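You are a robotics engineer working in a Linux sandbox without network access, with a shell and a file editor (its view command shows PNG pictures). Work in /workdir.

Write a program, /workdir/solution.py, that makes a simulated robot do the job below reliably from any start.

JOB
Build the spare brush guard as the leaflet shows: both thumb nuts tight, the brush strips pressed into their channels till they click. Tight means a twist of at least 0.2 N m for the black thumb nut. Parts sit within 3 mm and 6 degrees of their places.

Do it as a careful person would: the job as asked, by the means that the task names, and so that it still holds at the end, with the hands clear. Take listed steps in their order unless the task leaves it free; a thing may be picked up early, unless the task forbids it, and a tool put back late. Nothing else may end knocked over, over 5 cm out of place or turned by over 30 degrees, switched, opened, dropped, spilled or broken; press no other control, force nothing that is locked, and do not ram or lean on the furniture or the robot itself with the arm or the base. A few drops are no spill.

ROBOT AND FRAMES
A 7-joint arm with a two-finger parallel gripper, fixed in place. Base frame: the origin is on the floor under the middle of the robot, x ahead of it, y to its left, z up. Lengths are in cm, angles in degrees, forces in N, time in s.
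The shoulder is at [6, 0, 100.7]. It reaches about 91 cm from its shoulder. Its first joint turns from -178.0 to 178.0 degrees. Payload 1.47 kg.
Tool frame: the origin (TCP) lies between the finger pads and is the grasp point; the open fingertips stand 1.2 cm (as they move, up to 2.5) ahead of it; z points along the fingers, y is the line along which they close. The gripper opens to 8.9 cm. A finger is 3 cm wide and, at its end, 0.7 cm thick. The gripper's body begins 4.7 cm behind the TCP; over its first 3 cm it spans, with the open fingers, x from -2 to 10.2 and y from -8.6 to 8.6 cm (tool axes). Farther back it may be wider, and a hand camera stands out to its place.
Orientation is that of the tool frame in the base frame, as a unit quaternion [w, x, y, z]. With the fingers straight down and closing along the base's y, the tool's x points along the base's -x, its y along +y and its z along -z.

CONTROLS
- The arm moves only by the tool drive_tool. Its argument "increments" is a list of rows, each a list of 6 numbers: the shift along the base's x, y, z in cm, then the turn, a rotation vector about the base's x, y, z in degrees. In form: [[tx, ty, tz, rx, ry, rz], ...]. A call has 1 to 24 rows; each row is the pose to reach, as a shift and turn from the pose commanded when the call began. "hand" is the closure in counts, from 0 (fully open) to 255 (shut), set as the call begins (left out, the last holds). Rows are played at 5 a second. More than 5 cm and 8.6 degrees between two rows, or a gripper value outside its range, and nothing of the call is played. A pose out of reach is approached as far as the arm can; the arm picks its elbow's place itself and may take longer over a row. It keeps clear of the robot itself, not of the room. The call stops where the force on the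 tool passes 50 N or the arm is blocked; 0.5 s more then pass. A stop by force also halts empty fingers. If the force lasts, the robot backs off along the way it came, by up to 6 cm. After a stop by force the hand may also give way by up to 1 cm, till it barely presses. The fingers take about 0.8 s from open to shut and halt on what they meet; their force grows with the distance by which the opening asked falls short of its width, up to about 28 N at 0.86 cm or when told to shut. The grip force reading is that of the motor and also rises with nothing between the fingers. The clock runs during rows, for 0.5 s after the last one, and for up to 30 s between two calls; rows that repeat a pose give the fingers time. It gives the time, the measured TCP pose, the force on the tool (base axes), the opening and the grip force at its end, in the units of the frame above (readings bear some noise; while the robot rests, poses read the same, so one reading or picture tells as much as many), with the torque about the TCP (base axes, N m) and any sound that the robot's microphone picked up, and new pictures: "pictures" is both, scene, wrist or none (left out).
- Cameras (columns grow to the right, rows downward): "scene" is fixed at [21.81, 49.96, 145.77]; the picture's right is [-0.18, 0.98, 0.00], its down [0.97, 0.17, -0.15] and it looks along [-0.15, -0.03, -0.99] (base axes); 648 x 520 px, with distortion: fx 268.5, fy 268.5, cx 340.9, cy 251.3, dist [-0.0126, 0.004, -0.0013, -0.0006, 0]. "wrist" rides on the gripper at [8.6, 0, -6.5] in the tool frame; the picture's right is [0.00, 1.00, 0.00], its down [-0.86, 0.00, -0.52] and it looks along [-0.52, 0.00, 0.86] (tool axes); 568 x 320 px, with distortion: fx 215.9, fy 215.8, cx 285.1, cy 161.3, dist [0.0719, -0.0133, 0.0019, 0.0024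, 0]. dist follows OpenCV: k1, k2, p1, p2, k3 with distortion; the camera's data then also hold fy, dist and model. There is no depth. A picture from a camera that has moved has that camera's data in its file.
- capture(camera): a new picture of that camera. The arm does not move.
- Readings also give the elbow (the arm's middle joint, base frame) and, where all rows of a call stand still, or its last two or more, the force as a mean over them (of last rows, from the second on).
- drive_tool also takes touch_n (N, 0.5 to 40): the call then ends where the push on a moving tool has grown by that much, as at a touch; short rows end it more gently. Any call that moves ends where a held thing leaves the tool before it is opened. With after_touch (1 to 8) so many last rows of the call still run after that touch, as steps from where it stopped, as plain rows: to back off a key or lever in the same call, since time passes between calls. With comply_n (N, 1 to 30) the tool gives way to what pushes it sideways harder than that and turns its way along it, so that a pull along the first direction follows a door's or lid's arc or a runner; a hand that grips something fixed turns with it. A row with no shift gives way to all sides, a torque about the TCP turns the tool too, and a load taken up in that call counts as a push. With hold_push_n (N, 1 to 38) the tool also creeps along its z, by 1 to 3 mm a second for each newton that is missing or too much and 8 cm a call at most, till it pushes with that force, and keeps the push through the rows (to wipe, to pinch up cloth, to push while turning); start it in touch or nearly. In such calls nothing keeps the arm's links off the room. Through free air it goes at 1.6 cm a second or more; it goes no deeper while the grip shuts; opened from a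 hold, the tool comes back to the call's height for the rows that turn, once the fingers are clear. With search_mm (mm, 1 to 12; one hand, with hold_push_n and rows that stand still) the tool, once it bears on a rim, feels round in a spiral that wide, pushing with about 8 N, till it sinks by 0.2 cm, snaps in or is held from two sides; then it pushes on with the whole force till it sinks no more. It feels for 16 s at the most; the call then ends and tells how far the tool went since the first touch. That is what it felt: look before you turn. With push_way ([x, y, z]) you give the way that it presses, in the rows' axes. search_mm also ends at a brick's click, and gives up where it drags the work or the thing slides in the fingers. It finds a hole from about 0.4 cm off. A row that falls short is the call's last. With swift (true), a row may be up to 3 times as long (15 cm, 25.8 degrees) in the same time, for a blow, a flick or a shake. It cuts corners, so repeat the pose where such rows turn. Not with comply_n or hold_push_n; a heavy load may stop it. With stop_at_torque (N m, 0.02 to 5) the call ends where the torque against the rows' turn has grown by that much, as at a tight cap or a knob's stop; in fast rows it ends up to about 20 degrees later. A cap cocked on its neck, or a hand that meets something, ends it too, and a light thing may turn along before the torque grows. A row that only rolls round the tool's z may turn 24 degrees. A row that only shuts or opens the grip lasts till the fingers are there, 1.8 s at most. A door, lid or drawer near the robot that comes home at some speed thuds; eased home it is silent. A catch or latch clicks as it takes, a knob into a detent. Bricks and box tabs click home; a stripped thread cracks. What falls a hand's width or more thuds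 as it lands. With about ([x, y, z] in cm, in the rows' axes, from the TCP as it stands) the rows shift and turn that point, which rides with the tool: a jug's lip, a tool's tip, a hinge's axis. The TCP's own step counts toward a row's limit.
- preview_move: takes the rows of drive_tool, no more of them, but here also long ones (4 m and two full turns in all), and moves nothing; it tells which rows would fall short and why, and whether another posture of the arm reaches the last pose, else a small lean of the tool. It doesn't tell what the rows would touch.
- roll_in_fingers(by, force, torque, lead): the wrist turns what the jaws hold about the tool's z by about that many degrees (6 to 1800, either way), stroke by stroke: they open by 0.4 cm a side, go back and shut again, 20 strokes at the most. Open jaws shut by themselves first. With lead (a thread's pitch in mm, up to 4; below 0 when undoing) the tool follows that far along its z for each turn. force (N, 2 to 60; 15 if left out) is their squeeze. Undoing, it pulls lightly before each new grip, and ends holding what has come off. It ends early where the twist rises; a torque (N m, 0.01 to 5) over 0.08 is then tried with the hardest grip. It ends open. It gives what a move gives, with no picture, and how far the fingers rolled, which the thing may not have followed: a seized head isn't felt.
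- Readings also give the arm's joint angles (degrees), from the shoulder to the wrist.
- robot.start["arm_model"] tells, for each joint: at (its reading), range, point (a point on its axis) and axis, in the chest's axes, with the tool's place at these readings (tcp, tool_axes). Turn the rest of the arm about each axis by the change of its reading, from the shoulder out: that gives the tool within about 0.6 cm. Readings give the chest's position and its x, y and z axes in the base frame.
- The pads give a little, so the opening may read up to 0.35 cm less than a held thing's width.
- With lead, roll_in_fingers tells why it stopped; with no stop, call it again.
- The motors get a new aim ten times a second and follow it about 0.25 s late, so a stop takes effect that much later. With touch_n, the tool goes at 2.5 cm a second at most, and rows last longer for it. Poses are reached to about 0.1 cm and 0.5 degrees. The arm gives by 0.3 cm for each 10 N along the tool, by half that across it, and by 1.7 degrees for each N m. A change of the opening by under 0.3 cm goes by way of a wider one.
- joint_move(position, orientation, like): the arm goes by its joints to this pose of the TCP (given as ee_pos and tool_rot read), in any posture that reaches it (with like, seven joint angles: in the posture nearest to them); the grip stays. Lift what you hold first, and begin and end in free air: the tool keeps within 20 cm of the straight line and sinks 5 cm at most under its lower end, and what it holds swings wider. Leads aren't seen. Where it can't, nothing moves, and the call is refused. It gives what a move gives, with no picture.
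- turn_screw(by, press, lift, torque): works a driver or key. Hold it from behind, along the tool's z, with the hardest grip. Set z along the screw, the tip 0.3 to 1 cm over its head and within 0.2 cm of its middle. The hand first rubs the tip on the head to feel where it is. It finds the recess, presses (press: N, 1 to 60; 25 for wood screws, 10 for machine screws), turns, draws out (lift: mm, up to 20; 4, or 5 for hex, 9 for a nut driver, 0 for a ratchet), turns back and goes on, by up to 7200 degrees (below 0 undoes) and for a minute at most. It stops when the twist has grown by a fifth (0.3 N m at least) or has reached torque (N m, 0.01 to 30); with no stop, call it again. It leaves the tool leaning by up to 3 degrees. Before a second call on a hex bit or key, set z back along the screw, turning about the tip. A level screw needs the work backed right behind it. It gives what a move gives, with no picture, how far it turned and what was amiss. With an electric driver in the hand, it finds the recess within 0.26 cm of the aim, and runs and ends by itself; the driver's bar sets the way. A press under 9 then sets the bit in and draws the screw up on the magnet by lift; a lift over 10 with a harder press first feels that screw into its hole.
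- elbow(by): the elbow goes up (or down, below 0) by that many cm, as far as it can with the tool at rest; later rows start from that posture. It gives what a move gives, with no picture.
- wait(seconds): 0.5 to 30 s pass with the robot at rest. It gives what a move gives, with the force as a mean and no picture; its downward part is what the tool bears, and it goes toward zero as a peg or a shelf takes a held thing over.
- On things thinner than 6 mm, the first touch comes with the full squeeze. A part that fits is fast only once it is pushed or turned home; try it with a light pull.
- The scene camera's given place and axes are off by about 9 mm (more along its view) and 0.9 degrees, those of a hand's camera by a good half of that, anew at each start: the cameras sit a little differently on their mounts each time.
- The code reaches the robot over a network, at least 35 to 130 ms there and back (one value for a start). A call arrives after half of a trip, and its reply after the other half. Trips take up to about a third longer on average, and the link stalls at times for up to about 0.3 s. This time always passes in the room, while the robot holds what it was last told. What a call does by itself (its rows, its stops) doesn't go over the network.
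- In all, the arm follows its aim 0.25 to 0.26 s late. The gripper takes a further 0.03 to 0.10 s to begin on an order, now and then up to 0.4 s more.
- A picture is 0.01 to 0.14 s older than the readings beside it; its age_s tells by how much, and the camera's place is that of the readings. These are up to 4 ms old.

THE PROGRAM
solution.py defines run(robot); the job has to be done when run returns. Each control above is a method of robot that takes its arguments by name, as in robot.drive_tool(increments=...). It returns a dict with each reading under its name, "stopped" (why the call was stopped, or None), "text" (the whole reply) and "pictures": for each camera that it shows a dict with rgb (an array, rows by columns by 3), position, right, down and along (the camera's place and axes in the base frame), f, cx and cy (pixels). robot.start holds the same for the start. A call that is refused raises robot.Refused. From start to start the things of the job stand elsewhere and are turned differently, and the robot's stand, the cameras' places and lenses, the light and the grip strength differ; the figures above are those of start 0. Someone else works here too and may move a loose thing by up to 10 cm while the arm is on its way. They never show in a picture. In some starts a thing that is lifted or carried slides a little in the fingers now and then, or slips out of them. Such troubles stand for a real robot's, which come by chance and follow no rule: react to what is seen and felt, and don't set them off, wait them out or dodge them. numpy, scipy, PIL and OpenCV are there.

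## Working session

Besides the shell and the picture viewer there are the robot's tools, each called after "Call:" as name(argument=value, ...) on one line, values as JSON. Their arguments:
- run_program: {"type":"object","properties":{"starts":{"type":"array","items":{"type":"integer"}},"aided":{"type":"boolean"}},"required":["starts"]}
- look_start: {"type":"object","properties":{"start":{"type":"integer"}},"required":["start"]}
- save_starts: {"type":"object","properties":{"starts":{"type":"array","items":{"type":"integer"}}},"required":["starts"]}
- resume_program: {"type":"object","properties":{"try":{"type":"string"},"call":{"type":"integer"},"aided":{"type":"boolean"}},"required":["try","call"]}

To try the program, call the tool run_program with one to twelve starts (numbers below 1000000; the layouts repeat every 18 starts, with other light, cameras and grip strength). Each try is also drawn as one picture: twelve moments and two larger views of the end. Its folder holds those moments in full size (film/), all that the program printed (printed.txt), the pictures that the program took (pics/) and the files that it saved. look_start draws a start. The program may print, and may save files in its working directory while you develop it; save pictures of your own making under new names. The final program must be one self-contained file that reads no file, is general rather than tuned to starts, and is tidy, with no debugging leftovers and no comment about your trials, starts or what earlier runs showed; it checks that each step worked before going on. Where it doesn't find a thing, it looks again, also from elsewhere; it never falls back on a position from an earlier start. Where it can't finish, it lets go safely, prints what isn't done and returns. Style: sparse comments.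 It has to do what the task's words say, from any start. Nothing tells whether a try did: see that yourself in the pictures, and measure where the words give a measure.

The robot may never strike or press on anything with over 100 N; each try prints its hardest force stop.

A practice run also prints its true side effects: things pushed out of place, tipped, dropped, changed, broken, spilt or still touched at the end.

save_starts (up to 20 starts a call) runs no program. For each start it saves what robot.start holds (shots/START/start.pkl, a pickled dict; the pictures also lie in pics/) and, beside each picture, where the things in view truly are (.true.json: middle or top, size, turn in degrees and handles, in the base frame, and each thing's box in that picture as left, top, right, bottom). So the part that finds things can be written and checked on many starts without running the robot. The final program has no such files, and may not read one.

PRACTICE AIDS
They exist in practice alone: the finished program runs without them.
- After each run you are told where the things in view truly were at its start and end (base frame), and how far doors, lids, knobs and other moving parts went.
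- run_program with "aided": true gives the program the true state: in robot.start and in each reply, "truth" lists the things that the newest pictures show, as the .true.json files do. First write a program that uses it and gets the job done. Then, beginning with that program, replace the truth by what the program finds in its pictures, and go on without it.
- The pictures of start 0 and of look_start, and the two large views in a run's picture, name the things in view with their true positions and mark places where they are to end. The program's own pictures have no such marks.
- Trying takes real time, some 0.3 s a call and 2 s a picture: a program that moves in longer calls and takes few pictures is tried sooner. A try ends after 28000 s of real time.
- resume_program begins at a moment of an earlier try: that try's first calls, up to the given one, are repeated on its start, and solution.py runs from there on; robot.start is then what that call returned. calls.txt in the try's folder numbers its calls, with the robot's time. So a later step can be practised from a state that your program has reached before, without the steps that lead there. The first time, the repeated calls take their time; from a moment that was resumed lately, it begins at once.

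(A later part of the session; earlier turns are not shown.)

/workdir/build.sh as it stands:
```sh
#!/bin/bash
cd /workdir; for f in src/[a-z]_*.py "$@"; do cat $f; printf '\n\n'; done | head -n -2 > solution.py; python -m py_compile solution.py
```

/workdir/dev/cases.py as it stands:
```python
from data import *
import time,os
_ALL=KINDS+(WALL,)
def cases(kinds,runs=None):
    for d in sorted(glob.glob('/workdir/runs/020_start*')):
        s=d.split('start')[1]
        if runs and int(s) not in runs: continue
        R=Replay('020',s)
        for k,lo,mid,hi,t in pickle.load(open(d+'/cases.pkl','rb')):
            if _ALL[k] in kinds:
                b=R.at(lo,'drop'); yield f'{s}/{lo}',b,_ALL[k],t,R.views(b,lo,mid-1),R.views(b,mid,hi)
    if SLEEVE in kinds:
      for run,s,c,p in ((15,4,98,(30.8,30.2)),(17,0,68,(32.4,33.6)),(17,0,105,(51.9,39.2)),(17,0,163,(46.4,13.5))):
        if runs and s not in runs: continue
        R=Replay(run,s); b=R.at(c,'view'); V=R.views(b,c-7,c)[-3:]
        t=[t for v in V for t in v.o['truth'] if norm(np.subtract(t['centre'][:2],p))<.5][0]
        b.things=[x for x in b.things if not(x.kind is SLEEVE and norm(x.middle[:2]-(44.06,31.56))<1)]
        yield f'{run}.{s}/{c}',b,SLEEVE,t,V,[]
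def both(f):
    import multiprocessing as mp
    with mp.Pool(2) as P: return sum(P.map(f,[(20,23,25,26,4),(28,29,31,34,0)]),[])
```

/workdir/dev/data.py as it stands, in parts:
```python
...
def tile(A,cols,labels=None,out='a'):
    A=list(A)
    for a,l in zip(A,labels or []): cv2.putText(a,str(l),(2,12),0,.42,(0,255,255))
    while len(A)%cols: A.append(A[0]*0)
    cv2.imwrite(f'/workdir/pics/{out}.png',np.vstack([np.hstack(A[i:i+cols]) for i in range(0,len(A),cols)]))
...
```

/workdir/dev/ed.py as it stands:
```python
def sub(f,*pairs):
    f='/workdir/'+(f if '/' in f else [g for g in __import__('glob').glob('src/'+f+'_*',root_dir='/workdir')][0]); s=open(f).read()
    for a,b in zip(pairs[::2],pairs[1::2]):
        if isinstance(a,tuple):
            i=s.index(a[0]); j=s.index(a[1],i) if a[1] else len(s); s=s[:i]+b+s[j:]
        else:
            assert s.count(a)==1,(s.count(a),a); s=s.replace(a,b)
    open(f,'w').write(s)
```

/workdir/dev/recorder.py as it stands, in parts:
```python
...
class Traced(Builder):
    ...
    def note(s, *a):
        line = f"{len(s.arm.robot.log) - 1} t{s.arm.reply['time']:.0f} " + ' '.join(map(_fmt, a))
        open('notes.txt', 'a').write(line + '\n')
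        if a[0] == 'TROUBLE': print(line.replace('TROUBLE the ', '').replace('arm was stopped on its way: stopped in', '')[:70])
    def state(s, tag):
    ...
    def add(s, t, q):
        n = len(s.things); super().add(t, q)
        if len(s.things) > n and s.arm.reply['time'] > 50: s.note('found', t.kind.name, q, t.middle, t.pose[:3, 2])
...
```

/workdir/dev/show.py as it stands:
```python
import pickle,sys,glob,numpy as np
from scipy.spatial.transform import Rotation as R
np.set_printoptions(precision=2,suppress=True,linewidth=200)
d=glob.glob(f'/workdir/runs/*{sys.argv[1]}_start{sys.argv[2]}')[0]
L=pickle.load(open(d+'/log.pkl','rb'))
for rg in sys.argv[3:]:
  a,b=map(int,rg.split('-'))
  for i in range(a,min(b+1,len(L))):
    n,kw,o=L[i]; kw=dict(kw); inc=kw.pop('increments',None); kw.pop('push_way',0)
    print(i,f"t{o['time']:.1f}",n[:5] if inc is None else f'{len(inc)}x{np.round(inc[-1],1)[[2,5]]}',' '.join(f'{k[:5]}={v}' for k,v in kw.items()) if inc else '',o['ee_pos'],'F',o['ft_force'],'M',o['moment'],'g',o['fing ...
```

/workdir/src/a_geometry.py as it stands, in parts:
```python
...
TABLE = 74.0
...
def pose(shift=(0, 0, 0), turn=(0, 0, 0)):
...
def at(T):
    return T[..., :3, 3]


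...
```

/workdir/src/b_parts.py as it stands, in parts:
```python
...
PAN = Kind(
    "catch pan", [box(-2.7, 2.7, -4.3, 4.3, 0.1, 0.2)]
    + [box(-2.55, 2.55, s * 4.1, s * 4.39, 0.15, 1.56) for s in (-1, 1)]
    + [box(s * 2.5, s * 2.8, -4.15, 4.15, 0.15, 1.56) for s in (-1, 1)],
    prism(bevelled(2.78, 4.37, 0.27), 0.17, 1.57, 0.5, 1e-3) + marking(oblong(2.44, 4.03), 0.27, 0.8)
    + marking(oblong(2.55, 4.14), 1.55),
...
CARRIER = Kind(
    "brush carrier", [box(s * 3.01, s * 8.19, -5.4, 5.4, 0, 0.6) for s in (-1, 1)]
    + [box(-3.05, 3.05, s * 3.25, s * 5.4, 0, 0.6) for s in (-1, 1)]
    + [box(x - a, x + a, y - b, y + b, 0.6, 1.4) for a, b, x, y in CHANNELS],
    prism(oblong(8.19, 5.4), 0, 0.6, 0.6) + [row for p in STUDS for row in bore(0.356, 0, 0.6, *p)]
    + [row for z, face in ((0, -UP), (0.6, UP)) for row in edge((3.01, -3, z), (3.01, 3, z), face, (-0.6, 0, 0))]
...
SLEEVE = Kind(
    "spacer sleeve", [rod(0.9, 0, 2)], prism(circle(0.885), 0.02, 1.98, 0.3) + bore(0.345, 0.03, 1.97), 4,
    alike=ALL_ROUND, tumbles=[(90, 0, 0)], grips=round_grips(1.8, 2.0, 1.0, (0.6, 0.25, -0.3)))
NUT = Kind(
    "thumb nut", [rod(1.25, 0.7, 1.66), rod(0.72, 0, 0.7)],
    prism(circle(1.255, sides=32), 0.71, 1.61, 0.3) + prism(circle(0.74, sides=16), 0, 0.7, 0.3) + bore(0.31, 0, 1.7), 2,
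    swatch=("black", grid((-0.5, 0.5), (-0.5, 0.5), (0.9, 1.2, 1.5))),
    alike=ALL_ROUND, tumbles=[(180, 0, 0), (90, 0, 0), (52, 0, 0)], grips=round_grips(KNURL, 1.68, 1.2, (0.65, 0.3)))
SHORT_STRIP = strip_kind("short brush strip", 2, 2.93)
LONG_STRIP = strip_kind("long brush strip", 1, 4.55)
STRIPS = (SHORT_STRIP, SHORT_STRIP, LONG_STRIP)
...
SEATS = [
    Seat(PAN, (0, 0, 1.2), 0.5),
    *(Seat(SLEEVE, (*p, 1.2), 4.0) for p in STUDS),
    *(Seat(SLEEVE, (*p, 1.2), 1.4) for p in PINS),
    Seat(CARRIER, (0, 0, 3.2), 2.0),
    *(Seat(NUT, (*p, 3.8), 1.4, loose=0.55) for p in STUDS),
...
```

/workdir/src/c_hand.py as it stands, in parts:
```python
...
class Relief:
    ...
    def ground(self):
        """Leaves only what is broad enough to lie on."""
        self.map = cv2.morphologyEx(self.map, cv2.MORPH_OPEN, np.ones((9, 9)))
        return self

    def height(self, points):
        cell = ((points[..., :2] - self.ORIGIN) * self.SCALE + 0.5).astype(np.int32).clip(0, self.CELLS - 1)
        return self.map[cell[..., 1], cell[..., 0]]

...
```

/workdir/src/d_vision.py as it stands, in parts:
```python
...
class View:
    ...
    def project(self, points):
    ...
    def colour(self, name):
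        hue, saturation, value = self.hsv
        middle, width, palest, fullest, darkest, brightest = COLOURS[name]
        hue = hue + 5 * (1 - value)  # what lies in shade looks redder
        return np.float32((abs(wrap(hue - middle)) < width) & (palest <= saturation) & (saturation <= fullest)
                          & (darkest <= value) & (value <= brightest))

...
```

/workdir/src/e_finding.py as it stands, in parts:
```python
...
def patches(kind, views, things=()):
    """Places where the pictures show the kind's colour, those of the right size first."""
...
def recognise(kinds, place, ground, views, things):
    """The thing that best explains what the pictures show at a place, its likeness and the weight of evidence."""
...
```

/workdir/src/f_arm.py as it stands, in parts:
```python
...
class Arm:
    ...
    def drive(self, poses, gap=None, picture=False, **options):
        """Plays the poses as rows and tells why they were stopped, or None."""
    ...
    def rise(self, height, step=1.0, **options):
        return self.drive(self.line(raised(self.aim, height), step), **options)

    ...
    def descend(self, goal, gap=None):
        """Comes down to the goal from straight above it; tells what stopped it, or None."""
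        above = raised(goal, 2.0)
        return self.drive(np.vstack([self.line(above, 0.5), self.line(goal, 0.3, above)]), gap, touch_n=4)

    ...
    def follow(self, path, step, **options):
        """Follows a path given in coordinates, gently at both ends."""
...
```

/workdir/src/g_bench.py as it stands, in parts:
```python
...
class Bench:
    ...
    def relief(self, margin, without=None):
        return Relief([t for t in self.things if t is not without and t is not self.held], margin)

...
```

View /workdir/pics/a.png

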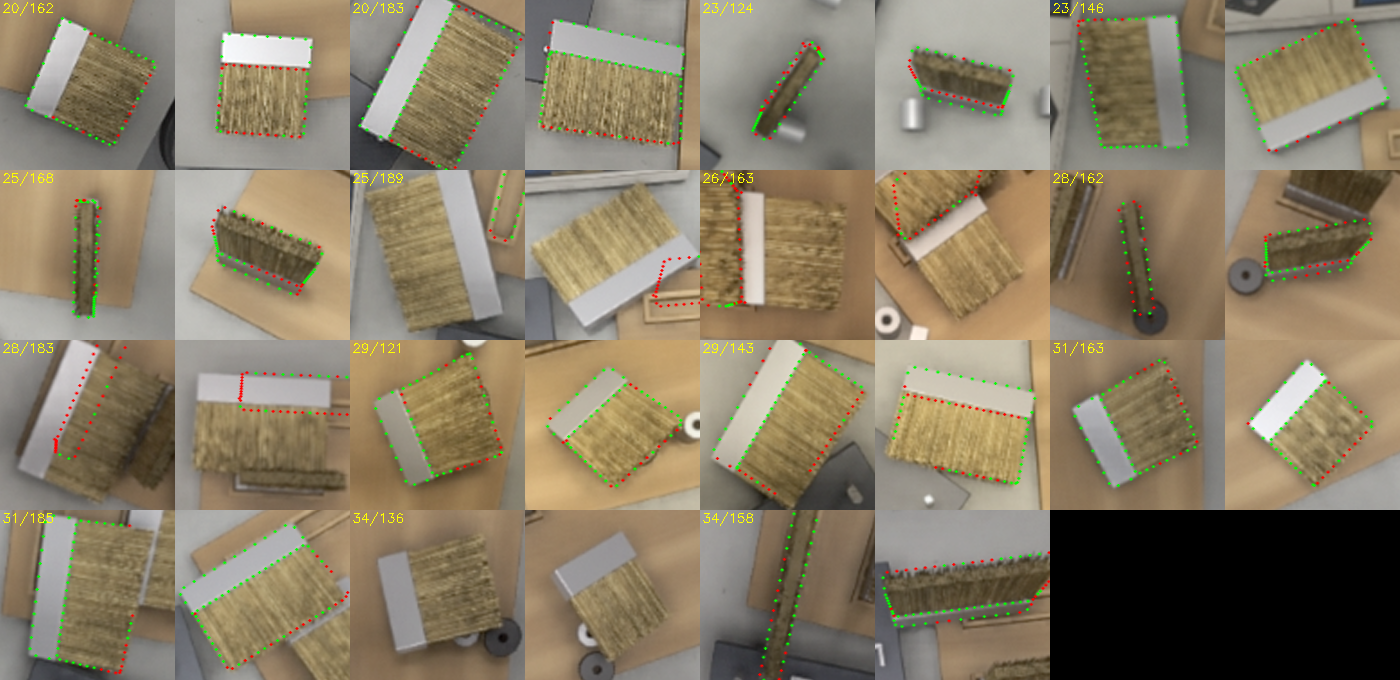

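```bash
cd /workdir/dev && cat > t33.py <<'E'
from cases import *
A=[];Lb=[]
for name,b,k,t,V,C in cases([LONG_STRIP,SHORT_STRIP],(25,26,28,34,29)):
    if name not in ('25/189','26/163','28/183','34/136','29/143'): continue
    g=b.relief(0).ground(); txt=name
    for p in patches(k,V,b.things)[:6]:
        th,q,w=recognise([k],p,g.height(p),V,b.things); txt+=f" | d{norm(p-t['centre'][:2]):.1f} q{q:.2f} w{w:.0f} e{norm(th.middle-t['centre']):.1f}"
    print(txt)
    v=V[1]; c=v.project(np.array(t['centre']))*2; m=v.colour('bristle')[...,None]
    for im in (v.rgb[...,::-1],v.rgb[...,::-1]*(1-m)+m*np.array([255,0,255])):
        im=cv2.resize(im.astype('uint8'),None,fx=2,fy=2); A.append(cv2.warpAffine(im,np.array([[1,0,140-int(c[0])],[0,1,120-int(c[1])]],float),(280,240))); Lb.append(name)
tile(A[::2]+A[1::2],5,Lb[::2])
E
python t33.py
```

```text
25/189 | d1.1 q0.56 w12 e0.1
26/163 | d1.5 q0.60 w14 e0.6 | d5.8 q0.66 w6 e6.0 | d1.2 q0.55 w14 e0.3 | d11.9 q0.57 w27 e10.4 | d13.2 q0.56 w13 e10.5 | d12.8 q0.36 w31 e12.8
28/183 | d0.9 q0.59 w16 e0.1
29/143 | d1.1 q0.65 w55 e0.7
34/136 | d1.2 q0.57 w9 e1.3
```

View /workdir/pics/a.png

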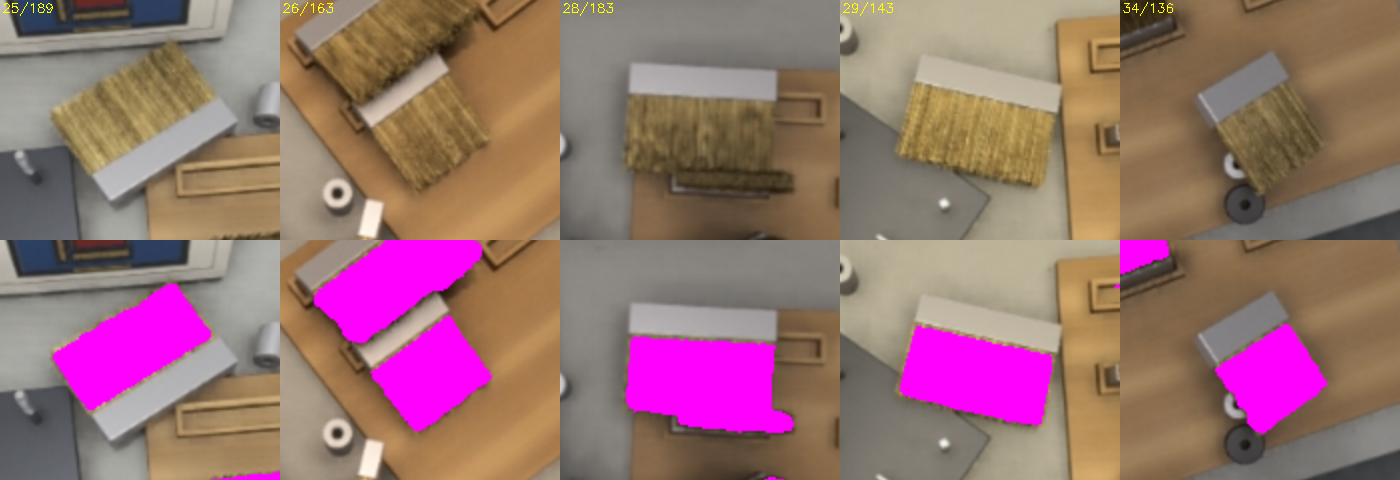

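```bash
cd /workdir/dev && cat > e5.py <<'E'
from ed import sub
sub('h','if weight > (0 if score > 0.7 else 18) and','if weight > (18 if thing.kind.round and score < 0.7 else 0) and')
E
python e5.py; cat > faults.py <<'E'
_Traced = Traced
CHANCE = {PAN: .5, SLEEVE: .3, CARRIER: .5, NUT: .4, LONG_STRIP: 0., SHORT_STRIP: 0.}
class Traced(_Traced):
    def __init__(s, robot):
        super().__init__(robot)
        s.rng = np.random.default_rng(int(robot.start['pictures']['wrist']['rgb'].sum())); s.armed = False; s.tested = set()
        a = s.arm; follow = a.follow; drive = a.drive
        def faulty(path, step, **o):
            if not (s.held and s.armed): return follow(path, step, **o)
            s.armed = False; got = []
            a.drive = lambda poses, **k: got.append(poses)
            follow(path, step, **o); a.drive = drive; P = got[0]
            k = s.rng.integers(1, max(2, len(P) - 2))
            drive(P[:k]); drive(P[k:k + 2], s.width + 4); s.note('DROP', s.held.kind.name, at(a.tool))
            print('drop', s.held.kind.name.split()[-1], len(a.robot.log), end=' ')
            a.rise(max(.3, TABLE + (17 if s.held.kind in STRIPS else 10) - at(a.aim)[2]), 2); drive(a.aim, 0)
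            return 'left'
        a.follow = faulty
    def pick(s, plan, seat):
        p = super().pick(plan, seat)
        if seat not in s.tested: s.tested.add(seat); s.armed = s.rng.random() < CHANCE[seat.kind]
        return p
    def tighten(s, nut):
        return True if SKIP_NUTS else super().tighten(nut)
    def sits(s, part):
        return True if SKIP_NUTS and part.kind is NUT else super().sits(part)
SKIP_NUTS = True
if SKIP_NUTS: SEATS = SEATS[:8]
E
cd ..; ./build.sh dev/recorder.py dev/faults.py
```

```text
(no output)
```

Call:
run_program(starts=[52,54,55,56,57,58,59,60,61,62], aided=true)

```text
start 52: the program ran to its end; ended at 418 s after 220 calls; force stops 0; side effects: none; picture: runs/024_start52/film.png
truly, at the start (base frame, cm): guard foot plate middle [35.7, 35.2, 76.6], turned -131.0 degrees; catch pan middle [9.5, 51.7, 74.8], turned -38.0 degrees; spacer sleeve middle [19.1, 35.2, 75.0], turned -38.0 degrees; spacer sleeve middle [58.3, 23.2, 75.6], turned 94.0 degrees; spacer sleeve middle [48.0, 7.2, 75.6], turned 172.0 degrees; spacer sleeve middle [67.8, 22.3, 75.0], turned 76.0 degrees; brush carrier middle [23.2, 55.8, 74.7], turned -47.0 degrees; black thumb nut middle [40.0, 14.1, 75.4], turned -82.0 degrees; black thumb nut middle [55.4, 6.7, 74.8], turned -111.0 degrees; long brush strip middle [50.4, 28.1, 77.9], turned -133.0 degrees; short brush strip middle [45.7, 25.3, 77.9], turned -43.0 degrees; short brush strip middle [53.7, 17.8, 77.9], turned -43.0 degrees; guard leaflet middle [44.8, 56.6, 88.7], turned -44.0 degrees
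truly, at the end (base frame, cm): guard foot plate middle [35.7, 35.1, 76.6], turned -131.0 degrees; catch pan middle [35.7, 35.1, 76.0], turned 49.0 degrees; brush carrier middle [35.8, 35.1, 77.9], turned -131.0 degrees; black thumb nut middle [43.2, 37.6, 79.2], turned -80.0 degrees; black thumb nut middle [34.2, 27.4, 79.2], turned -108.0 degrees; long brush strip middle [50.4, 28.1, 77.9], turned -133.0 degrees; short brush strip middle [45.7, 25.3, 77.9], turned -43.0 degrees; short brush strip middle [53.7, 17.8, 77.9], turned -43.0 degrees; brush board middle [48.0, 19.7, 74.6], turned -43.0 degrees; guard leaflet middle [44.8, 56.6, 88.7], turned -44.0 degrees
truly, parts that move: sample box left back ear turns from 90 (shut) to 0 (open) degrees: 0 at the start, 0 to 0 on the way, 0 at the end; sample box left lid wing turns from 90 (shut) to 0 (open) degrees: 0 at the start, 0 to 0 on the way, 0 at the end; sample box left side turns from 90 (shut) to 0 (open) degrees: 0 at the start, 0 to 0 on the way, 0 at the end
drop pan 28 29 t63 arm was stopped on its way: left
78 t154 spacer sleeve is not where it was
drop sleeve 108 109 t215 arm was stopped on its way: left
drop carrier 156 157 t305 arm was stopped on its way: left
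drop nut 200 201 t382 arm was stopped on its way: left
The brush guard is built.
real 520 cpu 40

start 54: the program ran to its end; ended at 419 s after 203 calls; force stops 0; side effects: none; picture: runs/024_start54/film.png
truly, at the start (base frame, cm): guard foot plate middle [32.1, 41.3, 76.6], turned 9.0 degrees; catch pan middle [9.4, 49.8, 74.8], turned -11.0 degrees; spacer sleeve middle [63.1, 31.5, 75.0], turned -137.0 degrees; spacer sleeve middle [55.4, 9.8, 75.0], turned 133.0 degrees; spacer sleeve middle [62.2, 27.9, 74.9], turned 139.0 degrees; spacer sleeve middle [51.7, 11.5, 75.6], turned -25.0 degrees; brush carrier middle [18.2, 60.3, 74.7], turned -43.0 degrees; black thumb nut middle [32.7, 19.6, 74.8], turned -78.0 degrees; black thumb nut middle [43.2, 27.6, 75.4], turned -121.0 degrees; long brush strip middle [51.0, 32.4, 77.9], turned -133.0 degrees; short brush strip middle [46.3, 29.6, 77.9], turned -43.0 degrees; short brush strip middle [54.3, 22.1, 77.9], turned -43.0 degrees; brush board middle [48.6, 24.0, 74.6], turned -43.0 degrees
truly, at the end (base frame, cm): guard foot plate middle [32.1, 41.3, 76.6], turned 9.0 degrees; catch pan middle [32.1, 41.3, 76.0], turned 9.0 degrees; brush carrier middle [32.1, 41.3, 77.9], turned 9.0 degrees; black thumb nut middle [24.8, 44.2, 79.2], turned -75.0 degrees; black thumb nut middle [38.2, 46.3, 79.2], turned -166.0 degrees; long brush strip middle [51.0, 32.4, 77.9], turned -133.0 degrees; short brush strip middle [46.3, 29.6, 77.9], turned -43.0 degrees; short brush strip middle [54.3, 22.1, 77.9], turned -43.0 degrees; guard leaflet middle [49.2, 54.3, 88.7], turned -44.0 degrees; brush board middle [48.6, 24.0, 74.6], turned -43.0 degrees
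truly, parts that move: sample box left back ear turns from 90 (shut) to 0 (open) degrees: 0 at the start, 0 to 0 on the way, 0 at the end; sample box left lid wing turns from 90 (shut) to 0 (open) degrees: 0 at the start, 0 to 0 on the way, 0 at the end
drop nut 146 147 t308 arm was stopped on its way: left
drop nut 183 184 t380 arm was stopped on its way: left
The brush guard is built.
real 524 cpu 47

start 55: the program ran to its end; ended at 428 s after 222 calls; force stops 0; side effects: none; picture: runs/024_start55/film.png
truly, at the start (base frame, cm): guard foot plate middle [37.7, 35.2, 76.6], turned 28.0 degrees; catch pan middle [21.5, 46.8, 74.8], turned 66.0 degrees; spacer sleeve middle [66.8, 12.5, 75.0], turned 58.0 degrees; spacer sleeve middle [44.3, 51.1, 75.0], turned -157.0 degrees; spacer sleeve middle [64.0, 22.0, 75.6], turned -174.0 degrees; spacer sleeve middle [56.3, 9.9, 75.6], turned 86.0 degrees; brush carrier middle [31.9, 58.3, 74.7], turned -43.0 degrees; black thumb nut middle [40.9, 20.9, 75.4], turned 79.0 degrees; black thumb nut middle [53.9, 39.5, 74.8], turned -135.0 degrees; long brush strip middle [57.9, 29.2, 77.9], turned -135.0 degrees; short brush strip middle [53.1, 26.5, 77.9], turned -45.0 degrees; short brush strip middle [60.9, 18.8, 77.9], turned -45.0 degrees; guard leaflet middle [54.3, 55.7, 88.7], turned -44.0 degrees
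truly, at the end (base frame, cm): guard foot plate middle [37.7, 35.2, 76.6], turned 28.0 degrees; catch pan middle [37.7, 35.2, 76.0], turned 28.0 degrees; brush carrier middle [37.6, 35.2, 77.9], turned 28.0 degrees; black thumb nut middle [29.8, 35.5, 79.2], turned 69.0 degrees; black thumb nut middle [41.8, 41.9, 79.2], turned -101.0 degrees; long brush strip middle [57.9, 29.2, 77.9], turned -135.0 degrees; short brush strip middle [53.1, 26.5, 77.9], turned -45.0 degrees; short brush strip middle [60.9, 18.8, 77.9], turned -45.0 degrees; guard leaflet middle [54.3, 55.7, 88.7], turned -44.0 degrees; brush board middle [55.2, 20.9, 74.6], turned -45.0 degrees
truly, parts that move: sample box left back ear turns from 90 (shut) to 0 (open) degrees: 0 at the start, 0 to 0 on the way, 0 at the end; sample box left side turns from 90 (shut) to 0 (open) degrees: 0 at the start, 0 to 0 on the way, 0 at the end
28 t62 catch pan is not where it was
drop pan 42 43 t90 arm was stopped on its way: left
drop sleeve 92 93 t182 arm was stopped on its way: left
drop nut 172 173 t331 arm was stopped on its way: left
drop nut 200 201 t382 arm was stopped on its way: left
The brush guard is built.
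real 562 cpu 45

start 56: the program ran to its end; ended at 313 s after 160 calls; force stops 0; side effects: none; picture: runs/024_start56/film.png
truly, at the start (base frame, cm): guard foot plate middle [32.4, 52.3, 76.6], turned -45.0 degrees; catch pan middle [2.3, 63.7, 74.8], turned 140.0 degrees; spacer sleeve middle [13.7, 52.6, 75.0], turned 89.0 degrees; spacer sleeve middle [42.4, 39.7, 75.6], turned 36.0 degrees; spacer sleeve middle [46.6, 49.3, 75.0], turned -116.0 degrees; spacer sleeve middle [62.1, 32.9, 75.6], turned 166.0 degrees; brush carrier middle [16.2, 68.6, 74.7], turned 124.0 degrees; black thumb nut middle [23.0, 45.5, 74.8], turned -101.0 degrees; black thumb nut middle [29.8, 41.0, 74.8], turned 160.0 degrees; long brush strip middle [50.4, 38.9, 77.9], turned -128.0 degrees; short brush strip middle [45.9, 35.6, 77.9], turned -38.0 degrees; short brush strip middle [54.6, 28.9, 77.9], turned -38.0 degrees
truly, at the end (base frame, cm): guard foot plate middle [32.3, 52.2, 76.6], turned -45.0 degrees; catch pan middle [32.3, 52.2, 76.0], turned 135.0 degrees; brush carrier middle [32.3, 52.3, 77.9], turned -45.0 degrees; black thumb nut middle [40.0, 50.2, 79.2], turned -83.0 degrees; black thumb nut middle [30.4, 59.9, 79.2], turned -139.0 degrees; long brush strip middle [50.4, 38.9, 77.9], turned -128.0 degrees; short brush strip middle [45.9, 35.6, 77.9], turned -38.0 degrees; short brush strip middle [54.6, 28.9, 77.9], turned -38.0 degrees; guard leaflet middle [46.6, 63.5, 88.7], turned -46.0 degrees; brush board middle [48.8, 30.3, 74.6], turned -38.0 degrees
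truly, parts that move: sample box left lid wing turns from 90 (shut) to 0 (open) degrees: 0 at the start, 0 to 0 on the way, 0 at the end
drop pan 28 29 t64 arm was stopped on its way: left
The brush guard is built.
real 415 cpu 26

start 57: the program ran to its end; ended at 419 s after 210 calls; force stops 0; side effects: none; picture: runs/024_start57/film.png
truly, at the start (base frame, cm): guard foot plate middle [27.2, 46.5, 76.6], turned -122.0 degrees; catch pan middle [9.0, 49.9, 74.8], turned -74.0 degrees; spacer sleeve middle [45.6, 16.2, 75.6], turned -142.0 degrees; spacer sleeve middle [38.9, 26.3, 75.6], turned 109.0 degrees; spacer sleeve middle [33.5, 29.5, 75.0], turned -90.0 degrees; spacer sleeve middle [59.1, 33.4, 74.9], turned -49.0 degrees; brush carrier middle [14.2, 63.7, 74.7], turned -40.0 degrees; black thumb nut middle [20.7, 33.5, 74.8], turned 0.0 degrees; black thumb nut middle [43.2, 10.0, 74.8], turned 127.0 degrees; long brush strip middle [52.3, 33.6, 77.9], turned -136.0 degrees; short brush strip middle [47.4, 31.0, 77.9], turned -46.0 degrees; short brush strip middle [55.1, 23.1, 77.9], turned -46.0 degrees; brush board middle [49.5, 25.3, 74.6], turned -46.0 degrees; connector middle [58.3, -10.2, 74.8], turned -57.0 degrees
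truly, at the end (base frame, cm): guard foot plate middle [27.2, 46.5, 76.6], turned -122.0 degrees; catch pan middle [27.2, 46.6, 76.0], turned -122.0 degrees; brush carrier middle [27.2, 46.6, 77.9], turned -122.0 degrees; black thumb nut middle [27.0, 38.6, 79.2], turned -1.0 degrees; black thumb nut middle [34.2, 50.2, 79.2], turned -146.0 degrees; long brush strip middle [52.3, 33.6, 77.9], turned -136.0 degrees; short brush strip middle [47.4, 31.0, 77.9], turned -46.0 degrees; short brush strip middle [55.1, 23.1, 77.9], turned -46.0 degrees; guard leaflet middle [46.4, 56.2, 88.7], turned -47.0 degrees; brush board middle [49.5, 25.3, 74.6], turned -46.0 degrees
truly, parts that move: sample box left back ear turns from 90 (shut) to 0 (open) degrees: 0 at the start, 0 to 0 on the way, 0 at the end; sample box left lid wing turns from 90 (shut) to 0 (open) degrees: 0 at the start, 0 to 0 on the way, 0 at the end; sample box left side turns from 90 (shut) to 0 (open) degrees: 0 at the start, 0 to 0 on the way, 0 at the end
drop sleeve 78 79 t160 arm was stopped on its way: left
drop sleeve 127 128 t262 arm was stopped on its way: left
The brush guard is built.
real 563 cpu 43

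start 58: the program ran to its end; ended at 372 s after 191 calls; force stops 0; side effects: none; picture: runs/024_start58/film.png
truly, at the start (base frame, cm): guard foot plate middle [39.8, 38.1, 76.6], turned -140.0 degrees; catch pan middle [9.7, 52.3, 74.8], turned -57.0 degrees; spacer sleeve middle [21.8, 35.5, 75.0], turned 54.0 degrees; spacer sleeve middle [27.4, 28.3, 75.0], turned -3.0 degrees; spacer sleeve middle [23.0, 41.5, 75.0], turned 112.0 degrees; spacer sleeve middle [54.7, 7.1, 74.9], turned -137.0 degrees; brush carrier middle [23.3, 56.9, 74.7], turned 130.0 degrees; black thumb nut middle [58.0, 30.2, 74.8], turned 118.0 degrees; black thumb nut middle [41.2, 14.6, 75.4], turned -148.0 degrees; long brush strip middle [51.9, 28.3, 77.9], turned -133.0 degrees; short brush strip middle [47.2, 25.5, 77.9], turned -43.0 degrees; short brush strip middle [55.2, 17.9, 77.9], turned -43.0 degrees; guard leaflet middle [52.1, 51.2, 88.7], turned -46.0 degrees; brush board middle [49.5, 19.9, 74.6], turned -43.0 degrees
truly, at the end (base frame, cm): guard foot plate middle [39.8, 38.1, 76.6], turned -140.0 degrees; catch pan middle [39.8, 38.1, 76.0], turned 40.0 degrees; brush carrier middle [39.8, 38.1, 77.9], turned -140.0 degrees; black thumb nut middle [37.1, 30.7, 79.2], turned -173.0 degrees; black thumb nut middle [47.6, 39.4, 79.2], turned 175.0 degrees; long brush strip middle [51.9, 28.3, 77.9], turned -133.0 degrees; short brush strip middle [47.2, 25.5, 77.9], turned -43.0 degrees; short brush strip middle [55.2, 17.9, 77.9], turned -43.0 degrees; guard leaflet middle [52.1, 51.2, 88.7], turned -46.0 degrees; brush board middle [49.5, 19.9, 74.6], turned -43.0 degrees
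truly, parts that move: sample box left back ear turns from 90 (shut) to 0 (open) degrees: 0 at the start, 0 to 0 on the way, 0 at the end
drop sleeve 45 46 t92 arm was stopped on its way: left
drop carrier 144 145 t286 arm was stopped on its way: left
The brush guard is built.
real 470 cpu 35

start 59: the program ran to its end; ended at 372 s after 188 calls; force stops 0; side effects: none; picture: runs/024_start59/film.png
truly, at the start (base frame, cm): guard foot plate middle [37.9, 55.2, 76.6], turned -63.0 degrees; catch pan middle [23.1, 46.0, 74.8], turned -45.0 degrees; spacer sleeve middle [71.8, 35.9, 75.0], turned -132.0 degrees; spacer sleeve middle [50.5, 48.4, 75.0], turned 112.0 degrees; spacer sleeve middle [47.0, 38.2, 75.0], turned 137.0 degrees; spacer sleeve middle [63.4, 16.1, 75.0], turned -110.0 degrees; brush carrier middle [23.6, 68.3, 74.7], turned 32.0 degrees; black thumb nut middle [37.0, 29.2, 74.8], turned 117.0 degrees; black thumb nut middle [31.0, 42.6, 74.8], turned 46.0 degrees; long brush strip middle [59.2, 35.9, 77.9], turned -135.0 degrees; short brush strip middle [54.4, 33.2, 77.9], turned -45.0 degrees; short brush strip middle [62.2, 25.5, 77.9], turned -45.0 degrees
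truly, at the end (base frame, cm): guard foot plate middle [37.8, 55.2, 76.6], turned -63.0 degrees; catch pan middle [37.8, 55.1, 76.0], turned -63.0 degrees; brush carrier middle [37.8, 55.1, 77.9], turned -63.0 degrees; black thumb nut middle [44.5, 50.9, 79.2], turned 114.0 degrees; black thumb nut middle [38.4, 63.0, 79.2], turned 71.0 degrees; long brush strip middle [59.2, 35.9, 77.9], turned -135.0 degrees; short brush strip middle [54.4, 33.2, 77.9], turned -45.0 degrees; short brush strip middle [62.2, 25.5, 77.9], turned -45.0 degrees; guard leaflet middle [59.1, 57.5, 88.7], turned -44.0 degrees; brush board middle [56.6, 27.6, 74.6], turned -45.0 degrees
truly, parts that move: sample box left side turns from 90 (shut) to 0 (open) degrees: 0 at the start, 0 to 0 on the way, 0 at the end
drop pan 28 29 t58 arm was stopped on its way: left
41 t79 catch pan is not in the fingers
drop sleeve 109 110 t218 arm was stopped on its way: left
The brush guard is built.
real 461 cpu 29

start 60: the program ran to its end; ended at 353 s after 185 calls; force stops 0; side effects: none; picture: runs/024_start60/film.png
truly, at the start (base frame, cm): guard foot plate middle [33.8, 35.7, 76.6], turned 61.0 degrees; catch pan middle [12.2, 36.8, 74.8], turned 141.0 degrees; spacer sleeve middle [52.6, -2.1, 75.0], turned -75.0 degrees; spacer sleeve middle [42.4, 27.1, 75.0], turned -130.0 degrees; spacer sleeve middle [63.6, 16.6, 75.0], turned -90.0 degrees; spacer sleeve middle [19.7, 30.1, 75.0], turned -91.0 degrees; brush carrier middle [15.9, 52.7, 74.7], turned 119.0 degrees; black thumb nut middle [31.5, 13.5, 75.3], turned -134.0 degrees; black thumb nut middle [72.5, 16.9, 74.8], turned 1.0 degrees; long brush strip middle [50.7, 20.6, 77.9], turned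 -135.0 degrees; short brush strip middle [46.0, 17.9, 77.9], turned -45.0 degrees; short brush strip middle [53.8, 10.2, 77.9], turned -45.0 degrees; guard leaflet middle [49.4, 46.6, 88.7], turned -45.0 degrees; brush board middle [48.1, 12.2, 74.6], turned -45.0 degrees
truly, at the end (base frame, cm): guard foot plate middle [33.8, 35.7, 76.6], turned 61.0 degrees; catch pan middle [33.8, 35.7, 76.0], turned 61.0 degrees; brush carrier middle [33.8, 35.8, 77.9], turned 61.0 degrees; black thumb nut middle [33.7, 43.6, 79.2], turned 60.0 degrees; black thumb nut middle [27.0, 31.7, 79.2], turned 0.0 degrees; long brush strip middle [50.7, 20.6, 77.9], turned -135.0 degrees; short brush strip middle [46.0, 17.9, 77.9], turned -45.0 degrees; short brush strip middle [53.8, 10.2, 77.9], turned -45.0 degrees; guard leaflet middle [49.4, 46.6, 88.7], turned -45.0 degrees; brush board middle [48.1, 12.2, 74.6], turned -45.0 degrees
truly, parts that move: sample box left side turns from 90 (shut) to 0 (open) degrees: 0 at the start, 0 to 0 on the way, 0 at the end; sample box left lid wing turns from 90 (shut) to 0 (open) degrees: 0 at the start, 0 to 0 on the way, 0 at the end; sample box left back ear turns from 90 (shut) to 0 (open) degrees: 0 at the start, 0 to 0 on the way, 0 at the end
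drop sleeve 44 45 t88 arm was stopped on its way: left
drop nut 148 149 t285 arm was stopped on its way: left
The brush guard is built.
real 456 cpu 34

start 61: the program ran to its end; ended at 400 s after 208 calls; force stops 0; side effects: none; picture: runs/024_start61/film.png
truly, at the start (base frame, cm): guard foot plate middle [35.3, 40.6, 76.6], turned -43.0 degrees; catch pan middle [15.0, 48.4, 74.8], turned 39.0 degrees; spacer sleeve middle [34.9, 27.3, 75.0], turned -157.0 degrees; spacer sleeve middle [51.3, 9.2, 75.6], turned 19.0 degrees; spacer sleeve middle [28.6, 27.7, 75.0], turned -124.0 degrees; spacer sleeve middle [48.4, 40.8, 75.0], turned -61.0 degrees; brush carrier middle [21.4, 60.3, 74.7], turned -54.0 degrees; black thumb nut middle [71.0, 25.4, 74.8], turned 30.0 degrees; black thumb nut middle [25.5, 35.5, 74.8], turned 70.0 degrees; long brush strip middle [52.2, 28.9, 77.9], turned -135.0 degrees; short brush strip middle [47.4, 26.2, 77.9], turned -45.0 degrees; short brush strip middle [55.2, 18.4, 77.9], turned -45.0 degrees; brush board middle [49.5, 20.5, 74.6], turned -45.0 degrees; connector middle [61.9, -13.8, 74.8], turned -57.0 degrees; moulded knob middle [70.0, -6.4, 74.8], turned -5.0 degrees
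truly, at the end (base frame, cm): guard foot plate middle [35.3, 40.6, 76.6], turned -43.0 degrees; catch pan middle [35.3, 40.6, 76.0], turned -43.0 degrees; brush carrier middle [35.2, 40.5, 77.9], turned -43.0 degrees; black thumb nut middle [33.0, 48.1, 79.2], turned 76.0 degrees; black thumb nut middle [43.0, 38.8, 79.2], turned -159.0 degrees; long brush strip middle [52.2, 28.9, 77.9], turned -135.0 degrees; short brush strip middle [47.4, 26.2, 77.9], turned -45.0 degrees; short brush strip middle [55.2, 18.4, 77.9], turned -45.0 degrees; guard leaflet middle [46.9, 55.2, 88.7], turned -45.0 degrees; brush board middle [49.5, 20.5, 74.6], turned -45.0 degrees
truly, parts that move: sample box left back ear turns from 90 (shut) to 0 (open) degrees: 0 at the start, 0 to 0 on the way, 0 at the end; sample box left lid wing turns from 90 (shut) to 0 (open) degrees: 0 at the start, 0 to 0 on the way, 0 at the end
29 t60 catch pan is not where it was
drop carrier 126 127 t238 arm was stopped on its way: left
drop nut 158 159 t296 arm was stopped on its way: left
drop nut 188 189 t359 arm was stopped on its way: left
The brush guard is built.
real 514 cpu 40

start 62: the program ran to its end; ended at 360 s after 191 calls; force stops 0; side effects: none; picture: runs/024_start62/film.png
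truly, at the start (base frame, cm): guard foot plate middle [45.1, 35.0, 76.6], turned 43.0 degrees; catch pan middle [26.5, 39.1, 74.8], turned 139.0 degrees; spacer sleeve middle [52.0, 23.8, 75.6], turned -50.0 degrees; spacer sleeve middle [47.2, 10.4, 75.0], turned 119.0 degrees; spacer sleeve middle [57.3, 11.6, 75.6], turned -39.0 degrees; spacer sleeve middle [52.9, 7.3, 75.0], turned -109.0 degrees; brush carrier middle [32.9, 53.2, 74.7], turned -45.0 degrees; black thumb nut middle [58.5, 32.9, 74.8], turned 88.0 degrees; black thumb nut middle [72.7, 25.8, 74.8], turned 19.0 degrees; long brush strip middle [62.8, 25.3, 77.9], turned -135.0 degrees; short brush strip middle [58.0, 22.6, 77.9], turned -45.0 degrees; short brush strip middle [65.8, 14.9, 77.9], turned -45.0 degrees
truly, at the end (base frame, cm): guard foot plate middle [45.1, 34.9, 76.6], turned 43.0 degrees; catch pan middle [45.1, 35.0, 76.0], turned -137.0 degrees; brush carrier middle [45.2, 34.9, 77.9], turned 43.0 degrees; black thumb nut middle [37.4, 33.2, 79.2], turned 86.0 degrees; black thumb nut middle [47.4, 42.5, 79.2], turned 28.0 degrees; long brush strip middle [62.8, 25.3, 77.9], turned -135.0 degrees; short brush strip middle [58.0, 22.6, 77.9], turned -45.0 degrees; short brush strip middle [65.8, 14.9, 77.9], turned -45.0 degrees; guard leaflet middle [55.7, 54.6, 88.7], turned -46.0 degrees; brush board middle [60.1, 17.0, 74.6], turned -45.0 degrees
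truly, parts that move: sample box left back ear turns from 90 (shut) to 0 (open) degrees: 0 at the start, 0 to 0 on the way, 0 at the end; sample box left side turns from 90 (shut) to 0 (open) degrees: 0 at the start, 0 to 0 on the way, 0 at the end
drop sleeve 46 47 t90 arm was stopped on its way: left
drop carrier 127 128 t244 arm was stopped on its way: left
169 t319 TROUBLE a move was refused: row 1 steps farther than a row ca
The brush guard is built.
real 442 cpu 35
```

```bash
cd /workdir/dev && awk '$1>=160 && $1<=180' ../runs/024_start62/notes.txt | cut -c1-230; python show.py 24 62 163-171 | cut -c1-150; awk '$1>=28 && $1<=56' ../runs/024_start59/notes.txt | cut -c1-150;  python show.py 24 59 38-43 | cut -c1-180
```

```text
160 t305 fill 6
160 t305 fill 7
160 t305 plan thumb nut 1.95 [72.39 25.77 77.18  2.66 -9.64 15.45] stop None
165 t313  there thumb nut True [0.04 0.02] 0.91 58
168 t318 fill 7
169 t319 TROUBLE a move was refused: row 1 steps farther than a row can; nothing moved
178 t332  there brush carrier True [ 0.04 -0.09] 0.88 177
178 t332  there long brush strip True [0. 0.] 0.86 160
178 t332  there short brush strip True [0. 0.] 0.83 117
178 t332  there short brush strip True [0. 0.] 0.72 133
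178 t332 found thumb nut 0.97 [72.8  26.02 74.83] [0. 0. 1.]
178 t332 fill 7
178 t332 plan thumb nut 1.95 [72.46 25.93 77.18  2.63 -9.65 15.25] stop None
180 t340  there thumb nut True [0.01 0.01] 0.88 58
163 t307.9 1x[3. 0.]  [37.44, 33.3, 91.48] F [0.2, -0.5, 0.6] M [-0.01, 0.0, 0.02] g 3.45   
164 t308.9 2x[3.5 0. ]  [37.43, 33.19, 94.81] F [0.0, 0.6, -0.2] M [0.04, -0.02, 0.02] g 3.45   
165 t312.6 15x[-13.4 -87.4] hand=112 pictu=wrist [72.44, 25.79, 81.12] F [-0.8, 0.3, -0.1] M [0.0, 0.02, 0.0] g 4.98   
166 t315.7 12x[-4.  0.] touch=4 hand=155 [72.34, 25.89, 77.14] F [0.4, 0.2, 0.9] M [0.0, 0.04, -0.02] g 3.43   
167 t316.8 1x[ 0. -0.] hand=255 [72.35, 25.89, 77.18] F [-0.1, -0.8, -0.5] M [0.03, 0.0, -0.01] g 2.49   
168 t317.8 2x[ 1.2 -0. ]  [72.43, 25.83, 78.34] F [0.4, 0.1, 0.0] M [0.01, 0.02, 0.01] g 2.39   
169 t319.0 6x[7.1 7. ]  [72.48, 25.85, 78.84] F [1.0, 0.1, 0.7] M [-0.03, 0.01, 0.0] g 0.02 in row 2: the held thing left the tool; th  
170 t320.2 1x[0. 0.] hand=155 [72.35, 25.76, 78.56] F [-0.3, 0.1, 0.1] M [-0.01, -0.01, -0.01] g 3.47   
171 t321.4 3x[2.9 0. ]  [72.52, 25.72, 81.36] F [0.3, 0.4, -0.8] M [-0.01, 0.03, 0.01] g 3.47   
29 t58 TROUBLE the arm was stopped on its way: left
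37 t70  there foot plate True [-0.02  0.01] 0.93 458
37 t70  there thumb nut True [-0.02 -0.  ] 0.97 150
37 t70 found catch pan 0.87 [25.55 47.44 74.83] [0. 0. 1.]
37 t70 fill 0
37 t70 plan catch pan 0.71 [25.55 47.44 76.84 -0.    0.   41.18] stop None
39 t74  there catch pan True [0.01 0.06] 0.85 142
41 t79 TROUBLE the catch pan is not in the fingers
50 t92  there foot plate True [0.02 0.01] 0.93 402
50 t92  there thumb nut True [0.01 0.01] 1.00 150
50 t92 found catch pan 0.86 [24.13 52.44 74.83] [0. 0. 1.]
50 t92 fill 0
50 t92 plan catch pan 0.71 [24.13 52.44 76.84 -0.    0.   40.7 ] stop None
52 t97  there catch pan True [0.02 0.03] 0.84 142
55 t102 fill 0
56 t105  in hand [ 0.03  0.01 -0.03] [-0.12 -0.13 -0.09] (array([0.73]), array([107.]))
56 t105  there foot plate True [ 0.01 -0.01] 0.79 89
38 t73.2 joint  [25.59, 47.49, 80.82] F [-0.6, 0.5, -0.1] M [-0.02, -0.02, 0.01] g 8.88   
39 t74.2 1x[0. 0.] hand=23 pictu=wrist [25.6, 47.49, 80.85] F [0.3, 0.7, -0.2] M [-0.03, 0.01, 0.02] g 8.06   
40 t77.2 12x[-4.  -0.2] touch=4 hand=66 [25.56, 47.54, 76.76] F [0.0, 0.2, -0.4] M [0.0, 0.02, 0.0] g 6.59   
41 t78.6 1x[0. 0.] hand=255 [25.58, 47.5, 76.89] F [0.7, -0.8, 1.2] M [0.01, -0.02, 0.0] g 0.28   
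42 t80.0 1x[0. 0.] hand=66 [25.57, 47.49, 76.8] F [-0.3, -0.8, -0.1] M [0.0, -0.03, -0.02] g 6.57   
43 t81.2 3x[2.7 0. ]  [25.46, 47.54, 79.58] F [-0.1, -0.3, -0.1] M [-0.01, -0.02, 0.01] g 6.57   
```

```bash
cd /workdir/dev && cat > faults2.py <<'E'
CHANCE = {PAN: 0, SLEEVE: 0, CARRIER: 0, NUT: 0, LONG_STRIP: .5, SHORT_STRIP: .4}
SEATS = _SEATS[1:6] + _SEATS[8:]
_Traced2 = Traced
class Traced(_Traced2):
    def pick(s, plan, seat):
        if seat.kind not in STRIPS or seat in s.tested or s.rng.random() < .5: return super().pick(plan, seat)
        s.tested.add(seat); a = s.arm; descend = a.descend; r = s.rng
        d = np.array([r.choice([.3, 1.5]) * r.uniform(-1, 1), 0, -r.uniform(.3, 3.2)]); t = r.uniform(-10, 10)
        a.descend = lambda goal, gap=None: descend(goal @ pose(d, (0, t, 0)), gap)
        try: p = super().pick(plan, seat)
        finally: a.descend = descend
        s.in_hand = inv(p.grip); print('slid', d[::2].round(1), round(t), len(a.robot.log), end=' ')
        return p
    def sits(s, part):
        return True if part.kind not in STRIPS else super().sits(part)
CHANCE[LONG_STRIP] = CHANCE[SHORT_STRIP] = .8
E
sed -i 's/^SKIP_NUTS = True/SKIP_NUTS = True; _SEATS = SEATS/; s/return .left.$/return "~"/' faults.py
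sed -i "s/if a\[0\] == 'TROUBLE': print/if a[0] == 'TROUBLE' and '~' not in line: print/" recorder.py
cd ..; ./build.sh dev/recorder.py dev/faults.py dev/faults2.py
```

```text
(no output)
```

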